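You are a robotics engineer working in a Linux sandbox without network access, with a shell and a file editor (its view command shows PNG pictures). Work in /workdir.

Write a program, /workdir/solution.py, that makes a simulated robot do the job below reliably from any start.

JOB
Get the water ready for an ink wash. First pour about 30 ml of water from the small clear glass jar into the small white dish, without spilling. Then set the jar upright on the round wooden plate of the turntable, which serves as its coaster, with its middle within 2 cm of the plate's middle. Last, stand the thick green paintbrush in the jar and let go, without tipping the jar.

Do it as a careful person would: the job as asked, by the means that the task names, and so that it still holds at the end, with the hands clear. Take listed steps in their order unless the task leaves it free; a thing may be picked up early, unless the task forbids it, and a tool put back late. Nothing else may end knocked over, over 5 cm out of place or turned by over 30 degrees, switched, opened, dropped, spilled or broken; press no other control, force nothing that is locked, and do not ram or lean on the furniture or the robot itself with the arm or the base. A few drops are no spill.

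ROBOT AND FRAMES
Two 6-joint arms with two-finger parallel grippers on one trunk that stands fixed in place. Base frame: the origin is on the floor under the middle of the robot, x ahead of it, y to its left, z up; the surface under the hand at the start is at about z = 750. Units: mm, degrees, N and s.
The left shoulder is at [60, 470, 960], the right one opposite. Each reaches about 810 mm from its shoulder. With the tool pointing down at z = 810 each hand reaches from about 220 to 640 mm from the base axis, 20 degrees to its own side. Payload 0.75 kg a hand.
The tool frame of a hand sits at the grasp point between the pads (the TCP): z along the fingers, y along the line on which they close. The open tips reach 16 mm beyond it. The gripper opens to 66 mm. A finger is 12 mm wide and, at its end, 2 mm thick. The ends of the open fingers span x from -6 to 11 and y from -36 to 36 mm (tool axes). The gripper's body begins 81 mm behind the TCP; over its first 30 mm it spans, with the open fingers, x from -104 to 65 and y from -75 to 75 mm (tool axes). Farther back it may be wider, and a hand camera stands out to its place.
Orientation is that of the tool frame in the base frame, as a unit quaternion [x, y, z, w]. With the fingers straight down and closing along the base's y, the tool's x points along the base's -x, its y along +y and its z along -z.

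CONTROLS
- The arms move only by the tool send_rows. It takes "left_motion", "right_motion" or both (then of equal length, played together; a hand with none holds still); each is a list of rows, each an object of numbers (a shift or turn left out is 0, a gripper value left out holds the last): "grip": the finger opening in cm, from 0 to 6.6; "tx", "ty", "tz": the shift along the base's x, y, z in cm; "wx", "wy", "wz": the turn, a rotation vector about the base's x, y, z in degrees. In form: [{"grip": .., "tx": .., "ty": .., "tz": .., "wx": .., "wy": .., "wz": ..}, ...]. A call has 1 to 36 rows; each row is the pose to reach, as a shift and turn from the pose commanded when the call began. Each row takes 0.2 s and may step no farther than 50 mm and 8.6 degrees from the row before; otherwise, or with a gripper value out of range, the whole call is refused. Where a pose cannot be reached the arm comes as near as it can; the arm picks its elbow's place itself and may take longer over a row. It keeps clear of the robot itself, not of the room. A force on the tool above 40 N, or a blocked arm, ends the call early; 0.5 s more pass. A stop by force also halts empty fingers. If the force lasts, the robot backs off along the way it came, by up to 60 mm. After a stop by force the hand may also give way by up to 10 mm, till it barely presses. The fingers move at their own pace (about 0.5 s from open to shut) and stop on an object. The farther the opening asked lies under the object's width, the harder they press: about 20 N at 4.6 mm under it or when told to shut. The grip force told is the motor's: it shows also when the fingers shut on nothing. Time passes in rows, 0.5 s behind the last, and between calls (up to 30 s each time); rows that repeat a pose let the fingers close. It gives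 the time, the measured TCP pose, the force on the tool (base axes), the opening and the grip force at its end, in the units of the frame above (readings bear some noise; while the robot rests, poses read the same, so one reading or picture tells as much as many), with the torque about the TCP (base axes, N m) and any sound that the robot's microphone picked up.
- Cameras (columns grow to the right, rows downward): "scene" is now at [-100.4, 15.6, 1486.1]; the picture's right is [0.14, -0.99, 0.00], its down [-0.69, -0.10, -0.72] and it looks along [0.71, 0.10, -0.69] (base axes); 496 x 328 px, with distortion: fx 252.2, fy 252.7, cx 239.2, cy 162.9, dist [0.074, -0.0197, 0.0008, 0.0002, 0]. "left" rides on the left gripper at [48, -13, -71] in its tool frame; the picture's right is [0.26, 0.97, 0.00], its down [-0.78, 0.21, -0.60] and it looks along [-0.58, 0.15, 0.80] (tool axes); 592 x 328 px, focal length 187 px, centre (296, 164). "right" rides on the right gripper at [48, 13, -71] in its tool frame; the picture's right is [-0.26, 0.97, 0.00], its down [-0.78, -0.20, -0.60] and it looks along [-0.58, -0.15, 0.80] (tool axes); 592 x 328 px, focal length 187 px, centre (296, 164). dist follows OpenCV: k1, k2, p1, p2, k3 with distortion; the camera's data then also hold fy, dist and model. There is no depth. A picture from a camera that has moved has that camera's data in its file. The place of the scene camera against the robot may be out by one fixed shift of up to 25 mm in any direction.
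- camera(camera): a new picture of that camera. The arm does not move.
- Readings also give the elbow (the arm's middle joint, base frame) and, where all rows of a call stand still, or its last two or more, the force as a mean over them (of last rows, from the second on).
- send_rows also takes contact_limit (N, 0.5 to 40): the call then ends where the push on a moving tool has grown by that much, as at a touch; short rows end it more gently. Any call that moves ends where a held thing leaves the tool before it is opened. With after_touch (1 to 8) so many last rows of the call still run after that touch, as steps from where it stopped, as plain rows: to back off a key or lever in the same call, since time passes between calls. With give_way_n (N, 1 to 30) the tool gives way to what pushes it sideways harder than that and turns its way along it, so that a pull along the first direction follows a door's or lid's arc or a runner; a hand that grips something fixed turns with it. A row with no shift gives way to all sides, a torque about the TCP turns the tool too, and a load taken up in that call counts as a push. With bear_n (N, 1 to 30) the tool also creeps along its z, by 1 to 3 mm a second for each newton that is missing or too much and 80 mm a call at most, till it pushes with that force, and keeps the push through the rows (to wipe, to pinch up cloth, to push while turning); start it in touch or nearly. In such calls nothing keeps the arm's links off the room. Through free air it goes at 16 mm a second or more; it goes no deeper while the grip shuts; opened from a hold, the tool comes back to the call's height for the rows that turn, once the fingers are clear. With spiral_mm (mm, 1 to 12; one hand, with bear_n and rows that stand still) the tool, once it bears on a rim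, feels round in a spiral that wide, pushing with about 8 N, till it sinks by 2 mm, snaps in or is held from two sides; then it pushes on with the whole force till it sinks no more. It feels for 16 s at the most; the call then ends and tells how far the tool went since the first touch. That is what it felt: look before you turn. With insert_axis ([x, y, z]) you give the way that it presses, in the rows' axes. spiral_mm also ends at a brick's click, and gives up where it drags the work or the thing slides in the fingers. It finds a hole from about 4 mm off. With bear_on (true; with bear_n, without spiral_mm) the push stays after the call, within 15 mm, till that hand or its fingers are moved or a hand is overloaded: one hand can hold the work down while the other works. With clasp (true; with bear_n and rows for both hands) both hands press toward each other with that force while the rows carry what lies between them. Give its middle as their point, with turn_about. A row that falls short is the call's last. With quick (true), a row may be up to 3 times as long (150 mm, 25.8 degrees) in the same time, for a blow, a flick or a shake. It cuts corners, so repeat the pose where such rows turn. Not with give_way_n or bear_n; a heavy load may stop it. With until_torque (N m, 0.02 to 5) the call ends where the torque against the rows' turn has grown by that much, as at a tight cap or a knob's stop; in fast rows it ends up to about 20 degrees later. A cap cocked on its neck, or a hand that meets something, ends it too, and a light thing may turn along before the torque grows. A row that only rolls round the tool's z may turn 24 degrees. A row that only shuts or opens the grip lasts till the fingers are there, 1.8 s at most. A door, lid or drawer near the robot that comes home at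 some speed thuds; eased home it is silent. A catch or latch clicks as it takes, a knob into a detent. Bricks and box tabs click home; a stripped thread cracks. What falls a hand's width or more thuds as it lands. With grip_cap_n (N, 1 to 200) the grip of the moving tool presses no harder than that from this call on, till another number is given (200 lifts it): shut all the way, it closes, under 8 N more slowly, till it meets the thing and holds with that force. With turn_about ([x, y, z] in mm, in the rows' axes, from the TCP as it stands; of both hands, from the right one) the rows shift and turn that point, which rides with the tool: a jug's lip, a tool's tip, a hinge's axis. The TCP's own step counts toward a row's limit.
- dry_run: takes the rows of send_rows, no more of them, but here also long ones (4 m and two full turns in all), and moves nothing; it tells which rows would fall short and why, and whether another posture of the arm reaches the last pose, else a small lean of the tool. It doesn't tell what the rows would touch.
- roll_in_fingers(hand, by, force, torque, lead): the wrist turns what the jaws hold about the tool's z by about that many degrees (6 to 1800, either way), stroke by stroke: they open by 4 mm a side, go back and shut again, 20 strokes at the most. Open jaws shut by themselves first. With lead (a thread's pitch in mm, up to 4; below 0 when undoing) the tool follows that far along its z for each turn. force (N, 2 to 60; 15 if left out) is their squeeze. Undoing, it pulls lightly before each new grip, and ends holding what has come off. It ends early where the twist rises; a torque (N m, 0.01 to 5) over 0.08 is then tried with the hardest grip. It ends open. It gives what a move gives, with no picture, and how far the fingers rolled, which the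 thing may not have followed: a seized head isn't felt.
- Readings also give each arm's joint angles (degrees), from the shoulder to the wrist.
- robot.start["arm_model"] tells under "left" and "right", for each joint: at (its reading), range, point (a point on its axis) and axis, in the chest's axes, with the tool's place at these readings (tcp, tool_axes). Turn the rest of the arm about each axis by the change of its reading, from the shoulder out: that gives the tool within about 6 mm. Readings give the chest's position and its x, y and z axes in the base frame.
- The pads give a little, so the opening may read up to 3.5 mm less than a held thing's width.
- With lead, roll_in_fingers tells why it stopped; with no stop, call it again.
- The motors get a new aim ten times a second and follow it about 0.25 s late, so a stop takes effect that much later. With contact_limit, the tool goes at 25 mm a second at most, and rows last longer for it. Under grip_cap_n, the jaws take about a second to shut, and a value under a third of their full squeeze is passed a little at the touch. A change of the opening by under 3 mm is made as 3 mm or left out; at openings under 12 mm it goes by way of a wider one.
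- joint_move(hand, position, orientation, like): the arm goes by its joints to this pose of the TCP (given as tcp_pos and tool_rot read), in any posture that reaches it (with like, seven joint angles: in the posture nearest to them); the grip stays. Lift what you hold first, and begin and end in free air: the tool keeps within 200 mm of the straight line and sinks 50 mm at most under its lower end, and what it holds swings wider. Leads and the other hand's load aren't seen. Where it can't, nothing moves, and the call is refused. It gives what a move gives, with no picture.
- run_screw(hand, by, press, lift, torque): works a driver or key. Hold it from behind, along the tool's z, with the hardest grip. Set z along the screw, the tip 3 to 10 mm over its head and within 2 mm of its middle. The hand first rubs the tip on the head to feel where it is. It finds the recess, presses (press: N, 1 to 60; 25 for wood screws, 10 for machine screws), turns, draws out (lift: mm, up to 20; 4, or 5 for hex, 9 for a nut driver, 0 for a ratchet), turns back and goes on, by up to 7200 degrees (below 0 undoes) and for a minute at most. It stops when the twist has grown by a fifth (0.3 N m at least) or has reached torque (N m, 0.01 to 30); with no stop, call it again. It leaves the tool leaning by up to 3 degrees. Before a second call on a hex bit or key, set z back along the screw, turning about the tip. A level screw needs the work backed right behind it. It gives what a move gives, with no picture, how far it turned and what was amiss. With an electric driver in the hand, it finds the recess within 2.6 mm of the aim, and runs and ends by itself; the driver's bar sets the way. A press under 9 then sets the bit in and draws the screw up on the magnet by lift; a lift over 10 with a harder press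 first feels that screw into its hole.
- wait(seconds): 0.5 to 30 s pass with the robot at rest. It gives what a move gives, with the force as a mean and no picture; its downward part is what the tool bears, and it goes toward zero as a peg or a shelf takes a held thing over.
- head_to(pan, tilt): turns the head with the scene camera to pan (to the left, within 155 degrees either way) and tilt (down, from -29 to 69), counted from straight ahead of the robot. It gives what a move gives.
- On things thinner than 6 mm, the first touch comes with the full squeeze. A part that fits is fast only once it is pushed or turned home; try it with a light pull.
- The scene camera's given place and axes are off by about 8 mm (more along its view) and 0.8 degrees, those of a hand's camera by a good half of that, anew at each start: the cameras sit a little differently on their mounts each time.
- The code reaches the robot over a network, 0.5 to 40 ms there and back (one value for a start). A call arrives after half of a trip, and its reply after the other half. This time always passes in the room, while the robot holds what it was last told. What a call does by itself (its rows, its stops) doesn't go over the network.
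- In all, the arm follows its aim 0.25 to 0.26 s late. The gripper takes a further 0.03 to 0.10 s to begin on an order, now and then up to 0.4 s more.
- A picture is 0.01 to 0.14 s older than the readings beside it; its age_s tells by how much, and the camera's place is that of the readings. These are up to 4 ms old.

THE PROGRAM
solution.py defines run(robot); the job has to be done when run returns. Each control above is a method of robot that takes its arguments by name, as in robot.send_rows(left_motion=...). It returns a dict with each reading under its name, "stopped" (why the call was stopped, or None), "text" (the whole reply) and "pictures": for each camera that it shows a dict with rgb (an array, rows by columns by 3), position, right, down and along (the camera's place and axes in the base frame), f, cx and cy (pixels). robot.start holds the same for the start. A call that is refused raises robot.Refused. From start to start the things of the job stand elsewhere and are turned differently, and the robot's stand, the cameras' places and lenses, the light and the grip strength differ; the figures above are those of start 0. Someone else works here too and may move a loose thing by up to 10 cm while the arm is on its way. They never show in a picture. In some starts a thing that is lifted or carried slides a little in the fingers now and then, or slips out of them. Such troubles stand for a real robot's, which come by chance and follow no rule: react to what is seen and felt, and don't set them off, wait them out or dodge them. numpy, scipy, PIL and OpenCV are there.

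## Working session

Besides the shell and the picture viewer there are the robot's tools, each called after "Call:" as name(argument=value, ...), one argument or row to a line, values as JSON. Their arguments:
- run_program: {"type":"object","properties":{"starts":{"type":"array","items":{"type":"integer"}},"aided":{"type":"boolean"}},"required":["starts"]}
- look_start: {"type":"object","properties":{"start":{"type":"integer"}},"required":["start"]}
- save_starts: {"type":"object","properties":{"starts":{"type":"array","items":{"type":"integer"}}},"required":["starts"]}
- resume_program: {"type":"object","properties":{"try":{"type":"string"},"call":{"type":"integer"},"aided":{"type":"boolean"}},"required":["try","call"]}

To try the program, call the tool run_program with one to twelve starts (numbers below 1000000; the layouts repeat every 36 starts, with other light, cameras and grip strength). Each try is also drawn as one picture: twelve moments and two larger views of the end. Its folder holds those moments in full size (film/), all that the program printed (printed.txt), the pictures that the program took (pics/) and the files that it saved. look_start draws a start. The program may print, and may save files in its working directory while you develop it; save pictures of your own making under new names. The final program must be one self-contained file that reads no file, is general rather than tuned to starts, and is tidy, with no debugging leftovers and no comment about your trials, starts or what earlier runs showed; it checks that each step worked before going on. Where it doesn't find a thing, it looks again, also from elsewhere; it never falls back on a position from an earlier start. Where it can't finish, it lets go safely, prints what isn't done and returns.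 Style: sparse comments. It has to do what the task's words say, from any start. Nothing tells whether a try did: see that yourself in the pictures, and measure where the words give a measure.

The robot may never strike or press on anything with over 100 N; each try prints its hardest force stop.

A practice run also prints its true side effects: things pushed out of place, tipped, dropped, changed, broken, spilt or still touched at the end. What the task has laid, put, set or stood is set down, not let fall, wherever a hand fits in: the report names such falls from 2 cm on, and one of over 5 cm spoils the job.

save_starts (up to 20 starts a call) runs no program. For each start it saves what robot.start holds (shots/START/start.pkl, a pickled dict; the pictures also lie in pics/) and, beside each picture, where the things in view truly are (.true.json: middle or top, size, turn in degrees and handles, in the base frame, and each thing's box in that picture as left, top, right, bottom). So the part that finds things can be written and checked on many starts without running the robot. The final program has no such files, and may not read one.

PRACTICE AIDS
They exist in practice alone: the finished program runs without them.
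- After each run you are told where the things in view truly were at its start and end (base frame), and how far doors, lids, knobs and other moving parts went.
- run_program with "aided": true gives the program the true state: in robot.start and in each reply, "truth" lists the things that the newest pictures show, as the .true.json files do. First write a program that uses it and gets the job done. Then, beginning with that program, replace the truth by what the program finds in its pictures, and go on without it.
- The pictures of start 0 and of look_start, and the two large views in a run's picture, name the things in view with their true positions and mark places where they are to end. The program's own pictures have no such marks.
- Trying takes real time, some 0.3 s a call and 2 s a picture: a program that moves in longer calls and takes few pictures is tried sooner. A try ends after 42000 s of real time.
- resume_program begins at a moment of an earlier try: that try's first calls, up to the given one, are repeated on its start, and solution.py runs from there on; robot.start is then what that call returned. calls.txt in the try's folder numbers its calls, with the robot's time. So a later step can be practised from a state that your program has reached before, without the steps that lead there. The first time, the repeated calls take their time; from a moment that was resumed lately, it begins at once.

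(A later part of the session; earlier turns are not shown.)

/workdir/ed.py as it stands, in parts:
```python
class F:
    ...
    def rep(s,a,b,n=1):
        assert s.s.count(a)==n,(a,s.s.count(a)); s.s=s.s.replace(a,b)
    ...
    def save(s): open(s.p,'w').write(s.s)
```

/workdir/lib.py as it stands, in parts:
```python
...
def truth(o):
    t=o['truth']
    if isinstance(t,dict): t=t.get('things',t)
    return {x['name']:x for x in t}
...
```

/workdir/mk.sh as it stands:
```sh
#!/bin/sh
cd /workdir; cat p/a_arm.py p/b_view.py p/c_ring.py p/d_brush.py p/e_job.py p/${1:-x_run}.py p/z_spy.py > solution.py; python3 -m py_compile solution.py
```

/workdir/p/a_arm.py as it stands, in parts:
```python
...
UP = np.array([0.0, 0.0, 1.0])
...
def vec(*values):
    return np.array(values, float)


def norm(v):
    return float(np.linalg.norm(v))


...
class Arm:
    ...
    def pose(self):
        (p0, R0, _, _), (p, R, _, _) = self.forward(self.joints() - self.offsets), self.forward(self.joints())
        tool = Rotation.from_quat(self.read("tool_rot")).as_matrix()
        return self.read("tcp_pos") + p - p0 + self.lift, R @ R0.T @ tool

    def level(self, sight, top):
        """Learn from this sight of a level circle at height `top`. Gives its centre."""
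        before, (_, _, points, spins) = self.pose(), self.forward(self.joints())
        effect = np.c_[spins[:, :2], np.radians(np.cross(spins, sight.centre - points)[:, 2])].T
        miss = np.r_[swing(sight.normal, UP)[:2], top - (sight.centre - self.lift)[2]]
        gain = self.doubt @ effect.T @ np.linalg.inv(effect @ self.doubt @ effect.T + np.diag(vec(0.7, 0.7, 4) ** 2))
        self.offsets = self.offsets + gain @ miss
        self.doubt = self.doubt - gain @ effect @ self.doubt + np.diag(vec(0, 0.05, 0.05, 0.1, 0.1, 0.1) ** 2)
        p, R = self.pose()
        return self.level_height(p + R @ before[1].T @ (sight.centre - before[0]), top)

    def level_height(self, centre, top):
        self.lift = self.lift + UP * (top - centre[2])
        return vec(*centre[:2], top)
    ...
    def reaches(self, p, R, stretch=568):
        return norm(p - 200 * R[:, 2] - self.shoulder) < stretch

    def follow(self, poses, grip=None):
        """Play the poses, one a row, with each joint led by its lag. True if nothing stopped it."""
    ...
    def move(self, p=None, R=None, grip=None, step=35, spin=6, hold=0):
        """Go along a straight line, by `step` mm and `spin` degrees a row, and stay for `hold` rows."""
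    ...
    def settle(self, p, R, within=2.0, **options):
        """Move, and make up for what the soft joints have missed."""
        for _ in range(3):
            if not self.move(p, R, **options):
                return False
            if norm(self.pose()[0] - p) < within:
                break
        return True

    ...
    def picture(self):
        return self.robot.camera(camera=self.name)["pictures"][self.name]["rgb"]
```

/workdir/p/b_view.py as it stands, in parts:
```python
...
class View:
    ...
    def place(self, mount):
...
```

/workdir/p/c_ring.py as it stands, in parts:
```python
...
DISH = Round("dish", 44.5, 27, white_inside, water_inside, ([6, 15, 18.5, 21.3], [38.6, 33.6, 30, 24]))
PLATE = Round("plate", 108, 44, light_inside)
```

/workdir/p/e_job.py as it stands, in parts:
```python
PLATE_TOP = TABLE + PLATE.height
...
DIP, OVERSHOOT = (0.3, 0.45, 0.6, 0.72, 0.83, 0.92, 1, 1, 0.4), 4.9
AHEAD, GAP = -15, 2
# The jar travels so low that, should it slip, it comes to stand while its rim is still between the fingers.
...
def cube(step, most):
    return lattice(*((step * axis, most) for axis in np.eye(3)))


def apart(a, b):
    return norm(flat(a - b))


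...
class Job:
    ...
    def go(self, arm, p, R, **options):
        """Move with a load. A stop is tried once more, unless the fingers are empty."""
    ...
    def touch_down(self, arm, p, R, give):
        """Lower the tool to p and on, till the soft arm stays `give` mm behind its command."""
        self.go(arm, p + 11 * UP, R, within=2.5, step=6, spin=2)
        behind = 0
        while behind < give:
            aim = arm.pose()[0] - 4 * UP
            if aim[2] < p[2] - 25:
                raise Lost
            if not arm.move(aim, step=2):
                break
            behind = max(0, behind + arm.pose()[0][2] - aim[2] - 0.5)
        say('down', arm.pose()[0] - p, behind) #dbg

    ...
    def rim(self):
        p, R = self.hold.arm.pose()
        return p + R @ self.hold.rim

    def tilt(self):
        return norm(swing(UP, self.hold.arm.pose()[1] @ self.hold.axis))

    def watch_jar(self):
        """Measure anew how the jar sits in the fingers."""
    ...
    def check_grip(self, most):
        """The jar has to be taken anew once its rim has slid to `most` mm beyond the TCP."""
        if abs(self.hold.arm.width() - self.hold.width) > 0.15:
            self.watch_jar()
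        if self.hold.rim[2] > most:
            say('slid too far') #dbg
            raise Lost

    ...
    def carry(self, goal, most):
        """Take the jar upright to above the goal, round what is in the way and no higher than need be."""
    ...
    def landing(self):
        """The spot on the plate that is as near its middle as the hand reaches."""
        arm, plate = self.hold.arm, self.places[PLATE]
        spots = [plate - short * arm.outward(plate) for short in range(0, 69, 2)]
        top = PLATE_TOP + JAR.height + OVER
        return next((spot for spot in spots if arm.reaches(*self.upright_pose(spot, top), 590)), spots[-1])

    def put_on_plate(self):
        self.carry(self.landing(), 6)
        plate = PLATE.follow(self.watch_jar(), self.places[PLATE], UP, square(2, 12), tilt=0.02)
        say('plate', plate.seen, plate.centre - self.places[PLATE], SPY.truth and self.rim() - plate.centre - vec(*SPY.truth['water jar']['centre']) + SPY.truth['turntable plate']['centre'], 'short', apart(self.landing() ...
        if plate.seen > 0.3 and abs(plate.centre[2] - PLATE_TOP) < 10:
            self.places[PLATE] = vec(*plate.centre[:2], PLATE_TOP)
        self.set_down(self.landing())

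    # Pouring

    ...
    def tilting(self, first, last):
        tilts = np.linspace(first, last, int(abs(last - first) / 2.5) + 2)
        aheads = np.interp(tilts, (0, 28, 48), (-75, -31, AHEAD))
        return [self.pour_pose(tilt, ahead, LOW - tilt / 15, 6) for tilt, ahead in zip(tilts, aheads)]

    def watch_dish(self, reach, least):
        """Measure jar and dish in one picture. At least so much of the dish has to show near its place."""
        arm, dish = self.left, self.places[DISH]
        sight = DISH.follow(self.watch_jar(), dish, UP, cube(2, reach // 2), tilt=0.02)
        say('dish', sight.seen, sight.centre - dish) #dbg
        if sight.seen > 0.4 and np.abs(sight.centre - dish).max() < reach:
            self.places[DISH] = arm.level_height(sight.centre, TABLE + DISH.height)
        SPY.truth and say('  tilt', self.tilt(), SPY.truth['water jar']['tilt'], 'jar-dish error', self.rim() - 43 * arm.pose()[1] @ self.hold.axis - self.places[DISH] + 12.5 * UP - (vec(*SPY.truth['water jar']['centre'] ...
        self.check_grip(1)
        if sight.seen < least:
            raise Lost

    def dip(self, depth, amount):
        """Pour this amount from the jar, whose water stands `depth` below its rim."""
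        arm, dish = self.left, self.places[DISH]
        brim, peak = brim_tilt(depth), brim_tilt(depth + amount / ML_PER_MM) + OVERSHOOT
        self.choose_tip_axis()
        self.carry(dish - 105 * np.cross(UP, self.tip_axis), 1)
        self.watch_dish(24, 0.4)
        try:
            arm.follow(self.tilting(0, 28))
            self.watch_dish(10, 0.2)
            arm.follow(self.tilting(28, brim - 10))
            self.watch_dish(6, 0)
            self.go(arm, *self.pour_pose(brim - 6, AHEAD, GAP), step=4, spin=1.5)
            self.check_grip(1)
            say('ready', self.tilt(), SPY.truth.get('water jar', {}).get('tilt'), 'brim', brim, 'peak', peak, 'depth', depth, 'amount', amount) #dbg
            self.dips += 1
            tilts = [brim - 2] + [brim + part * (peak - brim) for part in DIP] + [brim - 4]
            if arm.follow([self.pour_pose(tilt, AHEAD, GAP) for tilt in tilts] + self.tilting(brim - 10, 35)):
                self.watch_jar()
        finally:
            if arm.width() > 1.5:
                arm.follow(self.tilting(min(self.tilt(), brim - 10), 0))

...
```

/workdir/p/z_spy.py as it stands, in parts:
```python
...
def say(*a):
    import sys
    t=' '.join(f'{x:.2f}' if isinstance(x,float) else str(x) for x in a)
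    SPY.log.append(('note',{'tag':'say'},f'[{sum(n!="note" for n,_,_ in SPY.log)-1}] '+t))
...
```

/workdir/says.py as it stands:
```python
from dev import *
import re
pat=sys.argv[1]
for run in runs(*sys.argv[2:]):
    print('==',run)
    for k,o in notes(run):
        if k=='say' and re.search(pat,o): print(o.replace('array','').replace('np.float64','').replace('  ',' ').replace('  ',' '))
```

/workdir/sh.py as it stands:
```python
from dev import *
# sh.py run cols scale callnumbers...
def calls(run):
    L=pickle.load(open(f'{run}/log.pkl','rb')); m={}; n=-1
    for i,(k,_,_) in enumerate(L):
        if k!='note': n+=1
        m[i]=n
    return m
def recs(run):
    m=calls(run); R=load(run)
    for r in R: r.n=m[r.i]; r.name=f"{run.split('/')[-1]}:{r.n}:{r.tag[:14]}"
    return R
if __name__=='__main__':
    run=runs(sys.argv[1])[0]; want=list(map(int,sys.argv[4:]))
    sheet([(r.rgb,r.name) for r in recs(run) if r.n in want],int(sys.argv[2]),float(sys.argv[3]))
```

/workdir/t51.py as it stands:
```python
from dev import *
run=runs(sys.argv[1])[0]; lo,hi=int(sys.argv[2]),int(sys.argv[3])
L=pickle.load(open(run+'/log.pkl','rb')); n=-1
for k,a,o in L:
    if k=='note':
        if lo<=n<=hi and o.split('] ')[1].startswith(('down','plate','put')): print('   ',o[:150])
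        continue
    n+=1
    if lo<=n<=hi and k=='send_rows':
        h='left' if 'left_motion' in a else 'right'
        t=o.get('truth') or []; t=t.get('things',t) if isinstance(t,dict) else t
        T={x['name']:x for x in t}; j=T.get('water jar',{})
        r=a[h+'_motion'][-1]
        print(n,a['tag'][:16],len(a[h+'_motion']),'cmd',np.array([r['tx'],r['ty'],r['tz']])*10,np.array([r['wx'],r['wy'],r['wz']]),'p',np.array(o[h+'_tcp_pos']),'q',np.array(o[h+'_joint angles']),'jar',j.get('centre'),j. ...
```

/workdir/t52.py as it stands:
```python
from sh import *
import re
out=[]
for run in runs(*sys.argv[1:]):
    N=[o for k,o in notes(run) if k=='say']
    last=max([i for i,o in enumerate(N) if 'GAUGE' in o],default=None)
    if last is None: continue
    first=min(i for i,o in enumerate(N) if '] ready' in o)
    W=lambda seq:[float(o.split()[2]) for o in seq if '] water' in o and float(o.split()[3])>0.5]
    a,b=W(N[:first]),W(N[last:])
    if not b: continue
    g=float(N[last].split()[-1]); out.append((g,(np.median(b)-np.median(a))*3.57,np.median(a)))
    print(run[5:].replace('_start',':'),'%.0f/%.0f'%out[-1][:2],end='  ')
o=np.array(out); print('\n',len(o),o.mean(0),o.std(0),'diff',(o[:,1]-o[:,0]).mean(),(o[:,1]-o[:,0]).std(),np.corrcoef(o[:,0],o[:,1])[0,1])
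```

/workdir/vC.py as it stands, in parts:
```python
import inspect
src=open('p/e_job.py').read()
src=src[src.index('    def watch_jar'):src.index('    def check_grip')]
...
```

```bash
cd /workdir && cp -r p p_038 && cat > /tmp/e1.py <<'EOF'
from ed import F
f=F('p/a_arm.py')
f.rep('''        """Move, and make up for what the soft joints have missed."""
        for _ in range(3):
            if not self.move(p, R, **options):
                return False
            if norm(self.pose()[0] - p) < within:
                break
''','''        """Move, and make up for what the soft joints have missed. At full stretch that would only make them hunt."""
        for _ in range(3):
            if not self.move(p, R, **options):
                return False
            if norm(self.pose()[0] - p) < within or not self.reaches(*self.pose()):
                break
''')
f.rep('''        return self.level_height(p + R @ before[1].T @ (sight.centre - before[0]), top)

    def level_height(self, centre, top):
        self.lift''','''        centre = p + R @ before[1].T @ (sight.centre - before[0])
        self.lift''')
f.save()
f=F('p/e_job.py')
f.rep('AHEAD, GAP = -15, 2','AHEAD, GAP = -16, 5')
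f.rep('''        """Lower the tool to p and on, till the soft arm stays `give` mm behind its command."""
        self.go(arm, p + 11 * UP, R, within=2.5, step=6, spin=2)
        behind = 0
''','''        """Lower the tool to p and on, till the soft arm stays `give` mm behind. At full stretch it goes straight down."""
        if arm.reaches(*arm.pose()):
            self.go(arm, p + 11 * UP, R, within=2.5, step=6, spin=2)
        behind = 0
''')
f.rep('''            self.places[PLATE] = vec(*plate.centre[:2], PLATE_TOP)
        self.set_down''','''            self.places[PLATE] = vec(*plate.centre[:2], PLATE_TOP)
        if apart(self.rim(), self.places[PLATE]) > 72:
            self.carry(self.landing(), 6)
        self.set_down''')
a=f.s.index('    def watch_dish('); b=f.s.index('    def dip(')
f.s=f.s[:a]+'''    def watch_dish(self, reach, least):
        """Measure jar and dish in one picture. At least so much of the dish has to show near its place."""
        view, dish = self.watch_jar(), self.places[DISH]
        sight = DISH.follow(view, dish, UP, cube(2, reach // 2), tilt=0.02)
        say('dish', sight.seen, sight.centre - dish) #dbg
        self.check_grip(1)
        if sight.seen < least:
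            raise Lost
        line = sight.centre - view.eye
        return view.eye + line * (dish[2] - view.eye[2]) / line[2]

'''+f.s[b:]
f.rep('''        self.watch_dish(24, 0.4)
        try:
            arm.follow(self.tilting(0, 28))
            self.watch_dish(10, 0.2)
            arm.follow(self.tilting(28, brim - 10))
            self.watch_dish(6, 0)
''','''        self.places[DISH] = self.watch_dish(24, 0.4)
        try:
            arm.follow(self.tilting(0, 28))
            self.watch_dish(10, 0.2)
            arm.follow(self.tilting(28, brim - 10))
            self.watch_jar()
            self.check_grip(1)
            SPY.truth and say('  tilt', self.tilt(), SPY.truth['water jar']['tilt'], 'jar-dish error', self.rim() - 43 * arm.pose()[1] @ self.hold.axis - self.places[DISH] + 12.5 * UP - (vec(*SPY.truth['water jar']['centre']) - SPY.truth['mixing dish']['centre']), self.tip_axis * 10) #dbg
''')
f.save()
EOF
cat ed.py; PYTHONPATH=. python3 /tmp/e1.py && grep -n "level_height" p/*.py; sed -n '/def dip/,/def gauge_dish/p' p/e_job.py
```

```text
class F:
    def __init__(s,p): s.p=p; s.s=open(p).read()
    def rep(s,a,b,n=1):
        assert s.s.count(a)==n,(a,s.s.count(a)); s.s=s.s.replace(a,b)
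    def between(s,a,b,new):
        i=s.s.index(a); j=s.s.index(b,i); s.s=s.s[:i]+new+s.s[j:]
    def save(s): open(s.p,'w').write(s.s)
    def dip(self, depth, amount):
        """Pour this amount from the jar, whose water stands `depth` below its rim."""
        arm, dish = self.left, self.places[DISH]
        brim, peak = brim_tilt(depth), brim_tilt(depth + amount / ML_PER_MM) + OVERSHOOT
        self.choose_tip_axis()
        self.carry(dish - 105 * np.cross(UP, self.tip_axis), 1)
        self.places[DISH] = self.watch_dish(24, 0.4)
        try:
            arm.follow(self.tilting(0, 28))
            self.watch_dish(10, 0.2)
            arm.follow(self.tilting(28, brim - 10))
            self.watch_jar()
            self.check_grip(1)
            SPY.truth and say('  tilt', self.tilt(), SPY.truth['water jar']['tilt'], 'jar-dish error', self.rim() - 43 * arm.pose()[1] @ self.hold.axis - self.places[DISH] + 12.5 * UP - (vec(*SPY.truth['water jar']['centre']) - SPY.truth['mixing dish']['centre']), self.tip_axis * 10) #dbg
            self.go(arm, *self.pour_pose(brim - 6, AHEAD, GAP), step=4, spin=1.5)
            self.check_grip(1)
            say('ready', self.tilt(), SPY.truth.get('water jar', {}).get('tilt'), 'brim', brim, 'peak', peak, 'depth', depth, 'amount', amount) #dbg
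            self.dips += 1
            tilts = [brim - 2] + [brim + part * (peak - brim) for part in DIP] + [brim - 4]
            if arm.follow([self.pour_pose(tilt, AHEAD, GAP) for tilt in tilts] + self.tilting(brim - 10, 35)):
                self.watch_jar()
        finally:
            if arm.width() > 1.5:
                arm.follow(self.tilting(min(self.tilt(), brim - 10), 0))

    def gauge_dish(self):
```

```bash
cd /workdir && ./mk.sh
```

```text
(no output)
```

Call:
run_program(
  starts=[315,313,323,306,307,109,110,87,103,58,77,319],
  aided=true,
)

```text
start 315: the program ran to its end; ended at 202 s after 139 calls; force stops 0; side effects: none; picture: runs/039_start315/film.png
truly, at the start (base frame, mm): water jar middle [338.0, 121.0, 794.0], turned 48.0 degrees; mixing dish middle [494.0, 99.0, 765.0], turned 2.0 degrees; turntable top [420.0, -100.0, 795.0], turned -90.0 degrees; ink brush middle [420.0, -250.0, 756.0], turned -90.0 degrees; turntable plate middle [420.0, -100.0, 788.0], turned to -0.0 degrees (shut 0.0, open 360.0)
truly, at the end (base frame, mm): water jar middle [420.0, -100.0, 839.0], turned 44.0 degrees; mixing dish middle [495.0, 99.0, 765.0], turned 2.0 degrees; turntable top [420.0, -100.0, 795.0], turned -89.0 degrees; ink brush middle [427.0, -83.0, 880.0], turned -40.0 degrees; turntable plate middle [420.0, -100.0, 788.0], turned to 0.5 degrees (shut 0.0, open 360.0)
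truly, parts that move: turntable plate turns from 0 (shut) to 360 (open) degrees: -0 at the start, -0 to 6.7 on the way, 0.5 at the end
The dish holds about 27 ml.

start 313: the program ran to its end; ended at 234 s after 167 calls; force stops 0; side effects: none; picture: runs/039_start313/film.png
truly, at the start (base frame, mm): water jar middle [376.0, 141.0, 794.0], turned -30.0 degrees; mixing dish middle [471.0, 328.0, 765.0], turned -146.0 degrees; turntable top [470.0, -100.0, 795.0], turned -90.0 degrees; ink brush middle [470.0, -250.0, 756.0], turned -90.0 degrees; turntable plate middle [470.0, -100.0, 788.0], turned to -0.0 degrees (shut 0.0, open 360.0)
truly, at the end (base frame, mm): water jar middle [470.0, -101.0, 839.0], turned -51.0 degrees; mixing dish middle [471.0, 328.0, 765.0], turned -146.0 degrees; turntable top [470.0, -100.0, 795.0], turned -81.0 degrees; ink brush middle [477.0, -83.0, 880.0], turned -45.0 degrees
truly, parts that move: turntable plate turns from 0 (shut) to 360 (open) degrees: -0 at the start, -0 to 9.2 on the way, 9.2 at the end
The dish holds about 32 ml.
recover 117 ['place_brush', 'take_brush', 'go']

start 323: the program ran to its end; ended at 205 s after 141 calls; force stops 0; side effects: none; picture: runs/039_start323/film.png
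truly, at the start (base frame, mm): water jar middle [374.0, 143.0, 794.0], turned -133.0 degrees; mixing dish middle [388.0, 323.0, 765.0], turned -150.0 degrees; turntable top [470.0, -100.0, 795.0], turned -90.0 degrees; ink brush middle [470.0, -250.0, 756.0], turned -90.0 degrees; turntable plate middle [470.0, -100.0, 788.0], turned to -0.0 degrees (shut 0.0, open 360.0)
truly, at the end (base frame, mm): water jar middle [461.0, -98.0, 839.0], turned -140.0 degrees; mixing dish middle [388.0, 323.0, 765.0], turned -150.0 degrees; turntable top [470.0, -100.0, 795.0], turned -82.0 degrees; ink brush middle [463.0, -80.0, 880.0], turned -75.0 degrees; turntable plate middle [470.0, -100.0, 788.0], turned to 8.4 degrees (shut 0.0, open 360.0)
truly, parts that move: turntable plate turns from 0 (shut) to 360 (open) degrees: -0 at the start, -0 to 11 on the way, 8.4 at the end
The dish holds about 34 ml.

start 306: the program ran to its end; ended at 250 s after 176 calls; force stops 0; side effects: none; picture: runs/039_start306/film.png
truly, at the start (base frame, mm): water jar middle [519.0, 156.0, 794.0], turned -64.0 degrees; mixing dish middle [534.0, 320.0, 765.0], turned 173.0 degrees; turntable top [520.0, -50.0, 795.0], turned -90.0 degrees; ink brush middle [520.0, -200.0, 756.0], turned -90.0 degrees; turntable plate middle [520.0, -50.0, 788.0], turned to -0.0 degrees (shut 0.0, open 360.0)
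truly, at the end (base frame, mm): water jar middle [521.0, -50.0, 839.0], turned -74.0 degrees; mixing dish middle [534.0, 320.0, 765.0], turned 172.0 degrees; turntable top [520.0, -50.0, 795.0], turned -90.0 degrees; ink brush middle [527.0, -33.0, 880.0], turned -31.0 degrees
truly, parts that move: turntable plate turns from 0 (shut) to 360 (open) degrees: -0 at the start, -0.4 to 4.2 on the way, -0.4 at the end
recover 27 ['pour', 'take_jar', 'check_grip']
The dish holds about 30 ml.

start 307: the program ran to its end; ended at 210 s after 146 calls; force stops 1, the hardest at 40 N; side effects: none; picture: runs/039_start307/film.png
truly, at the start (base frame, mm): water jar middle [582.0, 249.0, 794.0], turned 117.0 degrees; mixing dish middle [545.0, 396.0, 765.0], turned 152.0 degrees; turntable top [520.0, -50.0, 795.0], turned -90.0 degrees; ink brush middle [520.0, -200.0, 756.0], turned -90.0 degrees; turntable plate middle [520.0, -50.0, 788.0], turned to -0.0 degrees (shut 0.0, open 360.0)
truly, at the end (base frame, mm): water jar middle [525.0, -48.0, 839.0], turned 90.0 degrees; mixing dish middle [545.0, 396.0, 765.0], turned 152.0 degrees; turntable top [520.0, -50.0, 795.0], turned -92.0 degrees; ink brush middle [530.0, -30.0, 880.0], turned -77.0 degrees
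truly, parts that move: turntable plate turns from 0 (shut) to 360 (open) degrees: -0 at the start, -2.5 to 0.4 on the way, -2.5 at the end
   STOP 53 stopped in row 7 (left hand): the force on the tool passed its limit at 40 N (the readings are from after the stop); the commanded pose is now the measured one
The dish holds about 29 ml.

start 109: the program ran to its end; ended at 215 s after 148 calls; force stops 1, the hardest at 40 N; side effects: none; picture: runs/039_start109/film.png
truly, at the start (base frame, mm): water jar middle [373.0, 127.0, 794.0], turned 153.0 degrees; mixing dish middle [558.0, 302.0, 765.0], turned -18.0 degrees; turntable top [470.0, -100.0, 795.0], turned -90.0 degrees; ink brush middle [470.0, -250.0, 756.0], turned -90.0 degrees; turntable plate middle [470.0, -100.0, 788.0], turned to -0.0 degrees (shut 0.0, open 360.0)
truly, at the end (base frame, mm): water jar middle [469.0, -101.0, 839.0], turned 145.0 degrees; mixing dish middle [558.0, 302.0, 765.0], turned -18.0 degrees; turntable top [470.0, -100.0, 795.0], turned -94.0 degrees; ink brush middle [473.0, -83.0, 880.0], turned -74.0 degrees
truly, parts that move: turntable plate turns from 0 (shut) to 360 (open) degrees: -0 at the start, -4.4 to 0.5 on the way, -4.4 at the end
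   STOP 56 stopped in row 1 (left hand): the force on the tool passed its limit at 40 N (the readings are from after the stop); the commanded pose is now the measured one
The dish holds about 26 ml.

start 110: the program ran to its end; ended at 216 s after 148 calls; force stops 0; side effects: none; picture: runs/039_start110/film.png
truly, at the start (base frame, mm): water jar middle [408.0, 38.0, 794.0], turned 32.0 degrees; mixing dish middle [510.0, 286.0, 765.0], turned -79.0 degrees; turntable top [470.0, -100.0, 795.0], turned -90.0 degrees; ink brush middle [470.0, -250.0, 756.0], turned -90.0 degrees; turntable plate middle [470.0, -100.0, 788.0], turned to -0.0 degrees (shut 0.0, open 360.0)
truly, at the end (base frame, mm): water jar middle [473.0, -99.0, 839.0], turned 18.0 degrees; mixing dish middle [510.0, 286.0, 765.0], turned -79.0 degrees; turntable top [470.0, -100.0, 795.0], turned -92.0 degrees; ink brush middle [481.0, -82.0, 880.0], turned -51.0 degrees
truly, parts that move: turntable plate turns from 0 (shut) to 360 (open) degrees: -0 at the start, -2.3 to 1.4 on the way, -2.3 at the end
The dish holds about 28 ml.

start 87: the program ran to its end; ended at 211 s after 148 calls; force stops 0; side effects: none; picture: runs/039_start87/film.png
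truly, at the start (base frame, mm): water jar middle [402.0, 96.0, 794.0], turned -1.0 degrees; mixing dish middle [547.0, 302.0, 765.0], turned -78.0 degrees; turntable top [470.0, -150.0, 795.0], turned -90.0 degrees; ink brush middle [470.0, -300.0, 756.0], turned -90.0 degrees; turntable plate middle [470.0, -150.0, 788.0], turned to -0.0 degrees (shut 0.0, open 360.0)
truly, at the end (base frame, mm): water jar middle [467.0, -146.0, 839.0], turned -18.0 degrees; mixing dish middle [547.0, 302.0, 765.0], turned -78.0 degrees; turntable top [470.0, -150.0, 795.0], turned -85.0 degrees; ink brush middle [482.0, -135.0, 880.0], turned -65.0 degrees; turntable plate middle [470.0, -150.0, 788.0], turned to 4.8 degrees (shut 0.0, open 360.0)
truly, parts that move: turntable plate turns from 0 (shut) to 360 (open) degrees: -0 at the start, -4 to 4.8 on the way, 4.8 at the end
The dish holds about 27 ml.

start 103: the program ran to its end; ended at 320 s after 226 calls; force stops 0; side effects: none; picture: runs/039_start103/film.png
truly, at the start (base frame, mm): water jar middle [470.0, 159.0, 794.0], turned -20.0 degrees; mixing dish middle [379.0, 284.0, 765.0], turned -23.0 degrees; turntable top [420.0, -50.0, 795.0], turned -90.0 degrees; ink brush middle [420.0, -200.0, 756.0], turned -90.0 degrees; turntable plate middle [420.0, -50.0, 788.0], turned to -0.0 degrees (shut 0.0, open 360.0)
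truly, at the end (base frame, mm): water jar middle [412.0, -51.0, 839.0], turned -22.0 degrees; mixing dish middle [379.0, 284.0, 765.0], turned -23.0 degrees; turntable top [420.0, -50.0, 795.0], turned -82.0 degrees; ink brush middle [409.0, -69.0, 880.0], turned -13.0 degrees
truly, parts that move: turntable plate turns from 0 (shut) to 360 (open) degrees: -0 at the start, -0 to 7.9 on the way, 7.9 at the end; dimmer dial turns from 0 (shut) to 240 (open) degrees: 0 at the start, 0 to 0 on the way, 0 at the end
recover 29 ['pour', 'dip', 'carry', 'check_grip']
The dish holds about 26 ml.
   STOP 128 stopped in row 9 (right hand): the held thing left the tool; the commanded pose is now the measured one
   TXT 128 ['heard: thud']
recover 128 ['place_brush', 'go']
recover 160 ['place_brush', 'take_brush', 'go']

start 58: the program ran to its end; ended at 329 s after 238 calls; force stops 0; side effects: none; picture: runs/039_start58/film.png
truly, at the start (base frame, mm): water jar middle [444.0, 154.0, 794.0], turned 165.0 degrees; mixing dish middle [455.0, 290.0, 765.0], turned 9.0 degrees; turntable top [470.0, -150.0, 795.0], turned -90.0 degrees; ink brush middle [470.0, -300.0, 756.0], turned -90.0 degrees; turntable plate middle [470.0, -150.0, 788.0], turned to -0.0 degrees (shut 0.0, open 360.0)
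truly, at the end (base frame, mm): water jar middle [470.0, -145.0, 839.0], turned 140.0 degrees; mixing dish middle [455.0, 290.0, 765.0], turned 9.0 degrees; turntable top [470.0, -150.0, 795.0], turned -82.0 degrees; ink brush middle [480.0, -130.0, 880.0], turned 25.0 degrees; turntable plate middle [470.0, -150.0, 788.0], turned to 7.7 degrees (shut 0.0, open 360.0)
truly, parts that move: turntable plate turns from 0 (shut) to 360 (open) degrees: -0 at the start, -0 to 7.8 on the way, 7.7 at the end
The dish holds about 35 ml.
   STOP 116 stopped in row 8 (right hand): the held thing left the tool; the commanded pose is now the measured one
recover 116 ['place_brush', 'go']
recover 153 ['place_brush', 'take_brush', 'lay_brush_back', 'touch_down', 'go']

start 77: the program ran to its end; ended at 336 s after 237 calls; force stops 0; side effects: none; picture: runs/039_start77/film.png
truly, at the start (base frame, mm): water jar middle [629.0, 137.0, 794.0], turned 9.0 degrees; mixing dish middle [528.0, 305.0, 765.0], turned 106.0 degrees; turntable top [520.0, -100.0, 795.0], turned -90.0 degrees; ink brush middle [520.0, -250.0, 756.0], turned -90.0 degrees; turntable plate middle [520.0, -100.0, 788.0], turned to -0.0 degrees (shut 0.0, open 360.0)
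truly, at the end (base frame, mm): water jar middle [522.0, -99.0, 839.0], turned -30.0 degrees; mixing dish middle [528.0, 305.0, 765.0], turned 106.0 degrees; turntable top [520.0, -100.0, 795.0], turned -91.0 degrees; ink brush middle [531.0, -84.0, 880.0], turned 47.0 degrees
truly, parts that move: turntable plate turns from 0 (shut) to 360 (open) degrees: -0 at the start, -0.7 to 0.4 on the way, -0.7 at the end
recover 32 ['pour', 'dip', 'carry', 'check_grip']
The dish holds about 32 ml.
   STOP 162 stopped in row 7 (right hand): the held thing left the tool; the commanded pose is now the measured one
recover 162 ['place_brush', 'go']
recover 227 ['place_brush']

start 319: the program ran to its end; ended at 174 s after 114 calls; force stops 0; side effects: none; picture: runs/039_start319/film.png
truly, at the start (base frame, mm): water jar middle [470.0, 159.0, 794.0], turned -20.0 degrees; mixing dish middle [379.0, 284.0, 765.0], turned -23.0 degrees; turntable top [420.0, -50.0, 795.0], turned -90.0 degrees; ink brush middle [420.0, -200.0, 756.0], turned -90.0 degrees; turntable plate middle [420.0, -50.0, 788.0], turned to -0.0 degrees (shut 0.0, open 360.0)
truly, at the end (base frame, mm): water jar middle [421.0, -50.0, 839.0], turned -39.0 degrees; mixing dish middle [379.0, 284.0, 765.0], turned -23.0 degrees; turntable top [420.0, -50.0, 795.0], turned -84.0 degrees; ink brush middle [414.0, -33.0, 880.0], turned -71.0 degrees
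truly, parts that move: turntable plate turns from 0 (shut) to 360 (open) degrees: -0 at the start, -0 to 5.8 on the way, 5.8 at the end
The dish holds about 33 ml.
```

```bash
cd /workdir; python3 t51.py 039_start307 46 60; python3 t51.py 039_start109 48 64; python3 says.py 'jar-dish|GAUGE|ready' 039
```

```text
47 go<carry 4 cmd [ 2.5 -1.6 72.7] [ 0.2  4.1 -2.3] p [501.8  96.1 895.2] q [ 33.4  34.6   0.   76.2  27.2  49.2 -10. ] jar [515.0, 116.0, 848.0] 2 102.0 -90.0
48 go<carry 11 cmd [ -26.8 -151.2  -21.9] [  1.    2.1 -13.5] p [482.  -53.  895.5] q [44.8 66.4  0.  15.8 22.3 76.1  1.9] jar [498.0, -30.0, 845.0] 2 91.0 -90.0
    [49] plate 0.33 [ 15.5 -15.6  -3.2] [ 1.   5.8 43.5] short 24.00
50 touch_down<set_d 3 cmd [ 0.4 -2.1 18.6] [-1.6 -1.1 -0.2] p [483.  -55.3 890.2] q [44.9 69.1  0.  11.4 22.1 77.3  2.3] jar [502.0, -36.0, 848.0] 0 91.0 -90.0
51 touch_down<set_d 3 cmd [ 0.3 -0.  -4. ] [0.  0.  0.1] p [481.  -54.3 891.5] q [45.  64.   0.  21.3 22.6 72.7  0.6] jar [499.0, -33.0, 839.0] 0 91.0 -90.0
    [51] down [ 8.3 -9.5  7.5] 4.77
    [51] put [[499.0, -33.0, 839.0], 0]
52 release<set_down 3 cmd [0. 0. 0.] [0. 0. 0.] p [482.1 -55.7 901.3] q [45.  63.7  0.  20.3 22.6 73.   0.5] jar [498.0, -33.0, 839.0] 0 91.0 -90.0
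53 release<set_down 7 cmd [-1.7 37.  60.5] [0.3 0.1 0.1] p [481.8 -31.8 939. ] q [43.4 54.1  0.  31.9 23.3 71.9 -1.4] jar [498.0, -33.0, 839.0] 0 91.0 -90.0
54 search<gauge_dis 13 cmd [-13.5 441.1  56.2] [19.9 -2.7 40.5] p [470.1 402.4 992.4] q [  7.9   1.8   0.  102.6   3.6  59.4   2.6] jar [498.0, -33.0, 839.0] 0 91.0 -90.0
56 search<gauge_dis 4 cmd [ 53.    1.2 -96.6] [-0.2  0.5  1.2] p [515.9 406.4 902.5] q [  6.5  15.6   0.  102.1   4.6  45.9   0.9] jar [498.0, -33.0, 839.0] 0 91.0 -90.0
58 park<place_jar 3 cmd [-2.3 -0.4 94.3] [-0.2 -2.  -0.6] p [516.9 405.7 979.3] q [ 6.4 10.3  0.  94.1  4.3 58.7  1.4] jar [498.0, -33.0, 839.0] 0 91.0 -90.0
59 park<place_jar 7 cmd [-221.9  -20.5   75.3] [  0.3   1.4 -10.6] p [ 303.3  386.2 1073.8] q [ 15.9 -30.9   0.  117.9   4.1  75.4   1.6] jar [498.0, -33.0, 839.0] 0 91.0 -90.0
60 search<place_jar 10 cmd [135.4 307.    6.7] [ 3.  -7.2 28.6] p [ 434.1 -100.1 1068.5] q [44.7 18.1  0.  66.9  0.  72.2 -0.4] jar [498.0, -33.0, 839.0] 0 91.0 -90.0
49 go<carry 2 cmd [-29.5   2.4  18.1] [ 1.8  1.6 -2.7] p [432.1  47.1 850.7] q [44.5 37.3  0.  77.5 16.  48.4 -7.1] jar [451.0, 70.0, 803.0] 0 162.0 -90.0
51 go<carry 4 cmd [ 3.1 -2.9 59.2] [ 0.4 -1.1 -0.2] p [435.3  46.2 905.2] q [44.6 34.2  0.  71.7 13.1 57.5 -4.1] jar [455.0, 70.0, 858.0] 1 161.0 -90.0
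52 go<carry 9 cmd [ -21.9 -116.7  -29.9] [ 1.8  1.4 -7.6] p [417.2 -74.  894.1] q [53.5 62.6  0.  20.5 10.6 79.9  2.4] jar [440.0, -51.0, 847.0] 1 154.0 -90.0
    [53] plate 0.57 [  0.4 -11.8   2.2] [ 2.3  3.  33.7] short 66.00
54 touch_down<set_d 3 cmd [ 0.8 -1.1 17.4] [-1.4 -1.2 -0.4] p [416.9 -74.8 886.8] q [53.7 62.1  0.  22.7 10.5 78.1  2. ] jar [440.0, -52.0, 840.0] 2 154.0 -90.0
55 touch_down<set_d 3 cmd [ 0. -0. -4.] [ 0. -0. -0.] p [416.9 -74.9 886.7] q [53.7 60.7  0.  25.7 10.5 76.   1.6] jar [440.0, -52.0, 840.0] 1 154.0 -90.0
56 touch_down<set_d 3 cmd [ 0. -0. -4.] [ 0. -0. -0.] p [416.8 -74.8 886.6] q [53.7 60.5  0.  26.  10.5 75.8  1.6] jar [441.0, -52.0, 840.0] 1 154.0 -90.0
    [56] down [11. -5.  0.] 3.39
    [56] put [[441.0, -52.0, 840.0], 1]
57 release<set_down 3 cmd [0. 0. 0.] [0. 0. 0.] p [416.7 -74.8 888.9] q [53.7 60.4  0.  25.8 10.5 76.1  1.5] jar [441.0, -52.0, 839.0] 0 154.0 -90.0
58 release<set_down 8 cmd [-2.2 26.8 75.3] [-0.4 -0.1 -0.1] p [416.  -49.4 945.7] q [52.2 53.1  0.  29.  10.7 81.5  1.3] jar [441.0, -52.0, 839.0] 0 154.0 -90.0
59 search<gauge_dis 11 cmd [ 77.3 372.7  41.6] [ 9.8 -6.8 35.2] p [ 495.1  320.  1004.2] q [19.3  8.9  0.  91.1 -0.7 62.6  1.5] jar [441.0, -52.0, 839.0] 0 154.0 -90.0
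61 search<gauge_dis 4 cmd [  39.4  -13.7 -107.8] [0.3 2.8 0.1] p [527.5 310.  909.2] q [19.  21.3  0.  91.5 -0.3 51.8  1.2] jar [441.0, -52.0, 839.0] 0 154.0 -90.0
63 park<place_jar 3 cmd [-1.9  0.8 88.7] [-0.6 -1.9  0.1] p [529.  310.2 976.1] q [18.9 17.6  0.  83.8 -0.3 62.9  1.2] jar [441.0, -52.0, 839.0] 0 154.0 -90.0
64 park<place_jar 8 cmd [-233.4   94.3   75.1] [0.9 0.5 3.4] p [ 299.9  401.9 1072.8] q [ 16.7 -32.2   0.  118.8  -1.1  76.1   1.9] jar [441.0, -52.0, 839.0] 0 154.0 -90.0
== runs/039_start58
[33] tilt 44.27 45 jar-dish error [-0.9 -4.6 0.4] [ 9.2 -4. 0. ]
[34] ready 48.09 48 brim 53.90 peak 63.96 depth 38.81 amount 30
[58] GAUGE 1.00 10.37 35.22
== runs/039_start77
[77] tilt 44.80 44 jar-dish error [-0.2 -5.3 1.7] [ 9.6 -2.9 0. ]
[78] ready 49.28 49 brim 55.06 peak 64.84 depth 40.50 amount 30
[100] GAUGE 0.99 11.08 32.34
== runs/039_start87
[41] tilt 42.89 43 jar-dish error [-0.1 -0.7 -2.6] [ 9.5 -3.1 0. ]
[42] ready 47.26 47 brim 53.08 peak 63.34 depth 37.66 amount 30
[64] GAUGE 0.97 12.50 26.78
== runs/039_start103
[70] tilt 43.75 44 jar-dish error [ 2.1 -2.1 2.3] [ 8.5 -5.3 0. ]
[71] ready 47.48 48 brim 53.47 peak 63.63 depth 38.20 amount 30
[92] GAUGE 1.00 12.68 26.08
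== runs/039_start109
[38] tilt 42.23 43 jar-dish error [-6. 4. -2.] [ 9.5 -3.2 0. ]
[39] ready 46.31 47 brim 52.31 peak 62.75 depth 36.63 amount 30
[62] GAUGE 0.99 12.64 26.22
== runs/039_start110
[39] tilt 44.64 44 jar-dish error [-2.6 -2.8 1.4] [ 9.3 -3.7 0. ]
[40] ready 48.66 48 brim 54.60 peak 64.49 depth 39.82 amount 30
[63] GAUGE 0.98 12.27 27.66
== runs/039_start306
[67] tilt 44.44 44 jar-dish error [0.3 0.7 1.6] [ 9.6 -2.8 0. ]
[68] ready 48.06 48 brim 54.12 peak 64.13 depth 39.12 amount 30
[90] GAUGE 0.99 11.71 29.83
== runs/039_start307
[36] tilt 44.71 44 jar-dish error [-3.3 -3.2 -2.5] [ 9.9 -1.3 0. ]
[37] ready 48.14 48 brim 54.34 peak 64.29 depth 39.44 amount 30
[57] GAUGE 0.99 11.91 29.05
== runs/039_start313
[34] tilt 43.32 45 jar-dish error [-6. 0.7 1.1] [ 9.4 -3.5 0. ]
[35] ready 47.08 48 brim 53.17 peak 63.41 depth 37.79 amount 30
[58] GAUGE 0.99 11.07 32.39
== runs/039_start315
[33] tilt 42.87 43 jar-dish error [-0.5 4.9 3.6] [ 4.3 -9.1 0. ]
[34] ready 47.35 48 brim 52.94 peak 63.23 depth 37.47 amount 30
[51] GAUGE 1.00 12.32 27.47
== runs/039_start319
[36] tilt 43.91 45 jar-dish error [ 3. -1.6 1.7] [ 8.5 -5.3 0. ]
[37] ready 47.88 49 brim 53.77 peak 63.86 depth 38.63 amount 30
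[59] GAUGE 1.00 10.99 32.72
== runs/039_start323
[35] tilt 44.03 44 jar-dish error [-1.8 0.6 -0.4] [ 9.2 -4. 0. ]
[36] ready 48.14 48 brim 54.02 peak 64.05 depth 38.98 amount 30
[59] GAUGE 0.98 10.69 33.90
```

```bash
cd /workdir && python3 t52.py 039; cat t53.py; python3 says.py 'RECOV|brush|width|hang|low|end' 039_start103 039_start58 039_start77 | cut -c1-260
```

```text
039:77 32/20  039:87 27/29  039:109 26/30  039:110 28/23  039:306 30/29  039:307 29/26  039:313 32/38  039:315 27/29  039:323 34/32  
 9 [29.5 28.7 38.6] [2.6 4.9 1.3] diff -0.862338888888885 5.093314113171505 0.17849692834340097
from sh import *
import re
num=lambda s:[float(x) for x in re.findall(r'-?\d+\.?\d*',s)]
D=[]
for run in runs(*sys.argv[1:]):
    H=[];cur=None
    for k,o in notes(run):
        if k!='say': continue
        if '] in ' in o: H=[]
        if '] held' in o and cur is None:
            v=num(o); H.append(dict(seen=v[1],rim=np.array(v[2:5]),ax=np.array(v[5:8]),tilt=v[8],w=v[9],wet=v[10],depth=v[11],true=v[-1]))
        if '] ready' in o and cur is None:
            v=num(o); cur=dict(run=run[5:].replace('_start',':'),H=H,est=v[1],true=v[2],brim=v[3],peak=v[4],depth=v[5],amount=v[6])
        if 'GAUGE' in o and cur:
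            cur['got']=num(o)[-1]
            if cur['amount']==30 and int(cur['run'].split(':')[1])%36!=27: D.append(cur)
            break
pickle.dump(D,open('v/pours.pkl','wb'))
for d in D:
    print(d['run'].ljust(8),'got %.0f'%d['got'],'err %+.1f'%(d['true']-d['est']),'dep %.1f'%d['depth'],'|',' '.join('%.0f:%.1f%s'%(h['tilt'],-h['ax'][1],'*' if h['wet']>.45 and h['tilt']<36 else '') for h in d['H']),'|',' '.join('%+.1f'%(h['true']-h['tilt']) for h in d['H'][-2:]))
== runs/039_start58
[95] brush (([ 464.8, -295.2, 757. ]), ([57.1, -4.2, 0. ])) [470.0, -300.0, 756.0]
[97] brush (([ 466.8, -292.6, 757. ]), ([57.2, -3.3, 0. ])) [470.0, -300.0, 756.0]
[99] brush (([ 468.7, -294.9, 757. ]), ([57.2, -3.3, 0. ])) [470.0, -300.0, 756.0]
[115] width 10.00
[116] RECOVER [' File "solution.py", line 639, in go', ' raise Lost'] ['attempt', 'work', 'place_brush', 'go']
[129] end False [[505.0, -254.0, 756.0], 92, [744.0, 769.0]]
[132] brush (([ 496.9, -251.2, 757. ]), ([57.1, 4.2, 0. ])) [505.0, -254.0, 756.0]
[134] brush None [505.0, -254.0, 756.0]
[136] brush None [505.0, -254.0, 756.0]
[153] RECOVER [' File "solution.py", line 639, in go', ' raise Lost'] ['attempt', 'work', 'place_brush', 'take_brush', 'lay_brush_back', 'touch_down', 'go']
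[167] end False [[505.0, -254.0, 756.0], 92, [744.0, 769.0]]
[170] brush (([ 497.7, -249. , 757. ]), ([57.1, 4.3, 0. ])) [505.0, -254.0, 756.0]
[172] brush None [505.0, -254.0, 756.0]
[174] brush None [505.0, -254.0, 756.0]
[196] brush (([ 529.8, -280.4, 757. ]), ([57.1, 4.6, 0. ])) [535.0, -288.0, 756.0]
[198] brush (([ 531.8, -281.2, 757. ]), ([57.2, 3.7, 0. ])) [535.0, -288.0, 756.0]
[200] brush (([ 534.8, -282.9, 757. ]), ([57.2, 3.8, 0. ])) [535.0, -288.0, 756.0]
[213] width 10.00
[219] hang [-12.5 12.6 36.8] [ 4.1 8.6 56.5] miss [ 13.5 -10.3 -22. ] [[465.0, -118.0, 1016.0], 9, [921.0, 1111.0]] [470.0, -146.0, 839.0] [ 467.8 -142.1 881. ]
[225] hang [-2.2 3.1 16.4] [ 4.9 7.5 56.6] miss [ 3.5 -1.2 -1.6] [[477.0, -130.0, 995.0], 10, [900.0, 1090.0]] [470.0, -146.0, 839.0] [ 467.8 -142.1 881. ]
[228] low [[469.0, -145.0, 897.0], 10, [802.0, 993.0]]
[234] end True [[480.0, -130.0, 880.0], 32, [794.0, 966.0]]
== runs/039_start77
[32] RECOVER [' File "solution.py", line 768, in check_grip', ' raise Lost'] ['attempt', 'work', 'pour', 'dip', 'carry', 'check_grip']
[139] brush (([ 505.9, -231.8, 757. ]), ([57.3, -1.1, 0. ])) [520.0, -250.0, 756.0]
[141] brush (([ 506.4, -228.9, 757. ]), ([57.3, -0.8, 0. ])) [520.0, -250.0, 756.0]
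[143] brush (([ 507.3, -231.5, 757. ]), ([57.3, -0.6, 0. ])) [520.0, -250.0, 756.0]
[161] width 9.90
[162] RECOVER [' File "solution.py", line 639, in go', ' raise Lost'] ['attempt', 'work', 'place_brush', 'go']
[175] end False [[551.0, -248.0, 756.0], 92, [744.0, 769.0]]
[178] brush (([ 536. , -227.2, 757. ]), ([56.3, 10.8, 0. ])) [551.0, -248.0, 756.0]
[180] brush (([ 537. , -226.1, 757. ]), ([56.3, 10.8, 0. ])) [551.0, -248.0, 756.0]
[182] brush (([ 538.1, -229.1, 757. ]), ([56.2, 10.9, 0. ])) [551.0, -248.0, 756.0]
[196] width 9.70
[204] hang [-12.3 15.5 37.2] [ 4.8 8.4 56.5] miss [ 13.5 -13.3 -22.4] [[517.0, -66.0, 1017.0], 10, [921.0, 1112.0]] [522.0, -99.0, 839.0] [507.4 -80. 881. ]
[209] hang [ 5.4 0.8 12.7] [ 3.1 10.3 56.3] miss [-4.6 1.9 2.1] [[532.0, -79.0, 993.0], 10, [897.0, 1088.0]] [522.0, -99.0, 839.0] [507.4 -80. 881. ]
[212] low [[517.0, -93.0, 899.0], 10, [804.0, 995.0]]
[226] end False [[531.0, -84.0, 880.0], 31, [795.0, 966.0]]
[227] RECOVER [' File "solution.py", line 1134, in place_brush', ' raise Lost'] ['attempt', 'work', 'place_brush']
[233] end True [[531.0, -84.0, 880.0], 31, [795.0, 966.0]]
== runs/039_start103
[29] RECOVER [' File "solution.py", line 768, in check_grip', ' raise Lost'] ['attempt', 'work', 'pour', 'dip', 'carry', 'check_grip']
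[102] brush (([ 414.4, -198.3, 757. ]), ([56.6, -8.9, 0. ])) [420.0, -200.0, 756.0]
[104] brush (([ 411.9, -197.4, 757. ]), ([56.7, -8.6, 0. ])) [420.0, -200.0, 756.0]
[106] brush (([ 410.4, -196.5, 757. ]), ([56.7, -8.4, 0. ])) [420.0, -200.0, 756.0]
[127] width 9.20
[128] RECOVER [' File "solution.py", line 639, in go', ' raise Lost'] ['attempt', 'work', 'place_brush', 'go']
[141] end False [[533.0, -165.0, 756.0], 92, [744.0, 769.0]]
[144] brush (([ 531.2, -173.1, 757. ]), ([ 55.4, -14.6, 0. ])) [533.0, -165.0, 756.0]
[146] brush None [533.0, -165.0, 756.0]
[148] brush None [533.0, -165.0, 756.0]
[160] RECOVER [' File "solution.py", line 639, in go', ' raise Lost'] ['attempt', 'work', 'place_brush', 'take_brush', 'go']
[174] end False [[533.0, -165.0, 756.0], 92, [744.0, 769.0]]
[177] brush (([ 531. , -172.8, 757. ]), ([ 55.5, -14.4, 0. ])) [533.0, -165.0, 756.0]
[179] brush None [533.0, -165.0, 756.0]
[181] brush None [533.0, -165.0, 756.0]
[198] width 8.90
[207] hang [21. 81.7 38.8] [ -7. -21.7 52.6] miss [-22.8 -87.4 -25.1] [[419.0, -4.0, 1009.0], 25, [919.0, 1099.0]] [412.0, -51.0, 839.0] [404.5 -41.7 881. ]
[213] hang [-6.9 -2.1 11.4] [ -7.8 -22.5 52.1] miss [ 4.9 -3.8 2.3] [[395.0, -92.0, 980.0], 25, [891.0, 1070.0]] [412.0, -51.0, 839.0] [404.5 -41.7 881. ]
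[216] low [[414.0, -60.0, 896.0], 24, [806.0, 986.0]]
[222] end True [[409.0, -69.0, 880.0], 31, [795.0, 965.0]]
```

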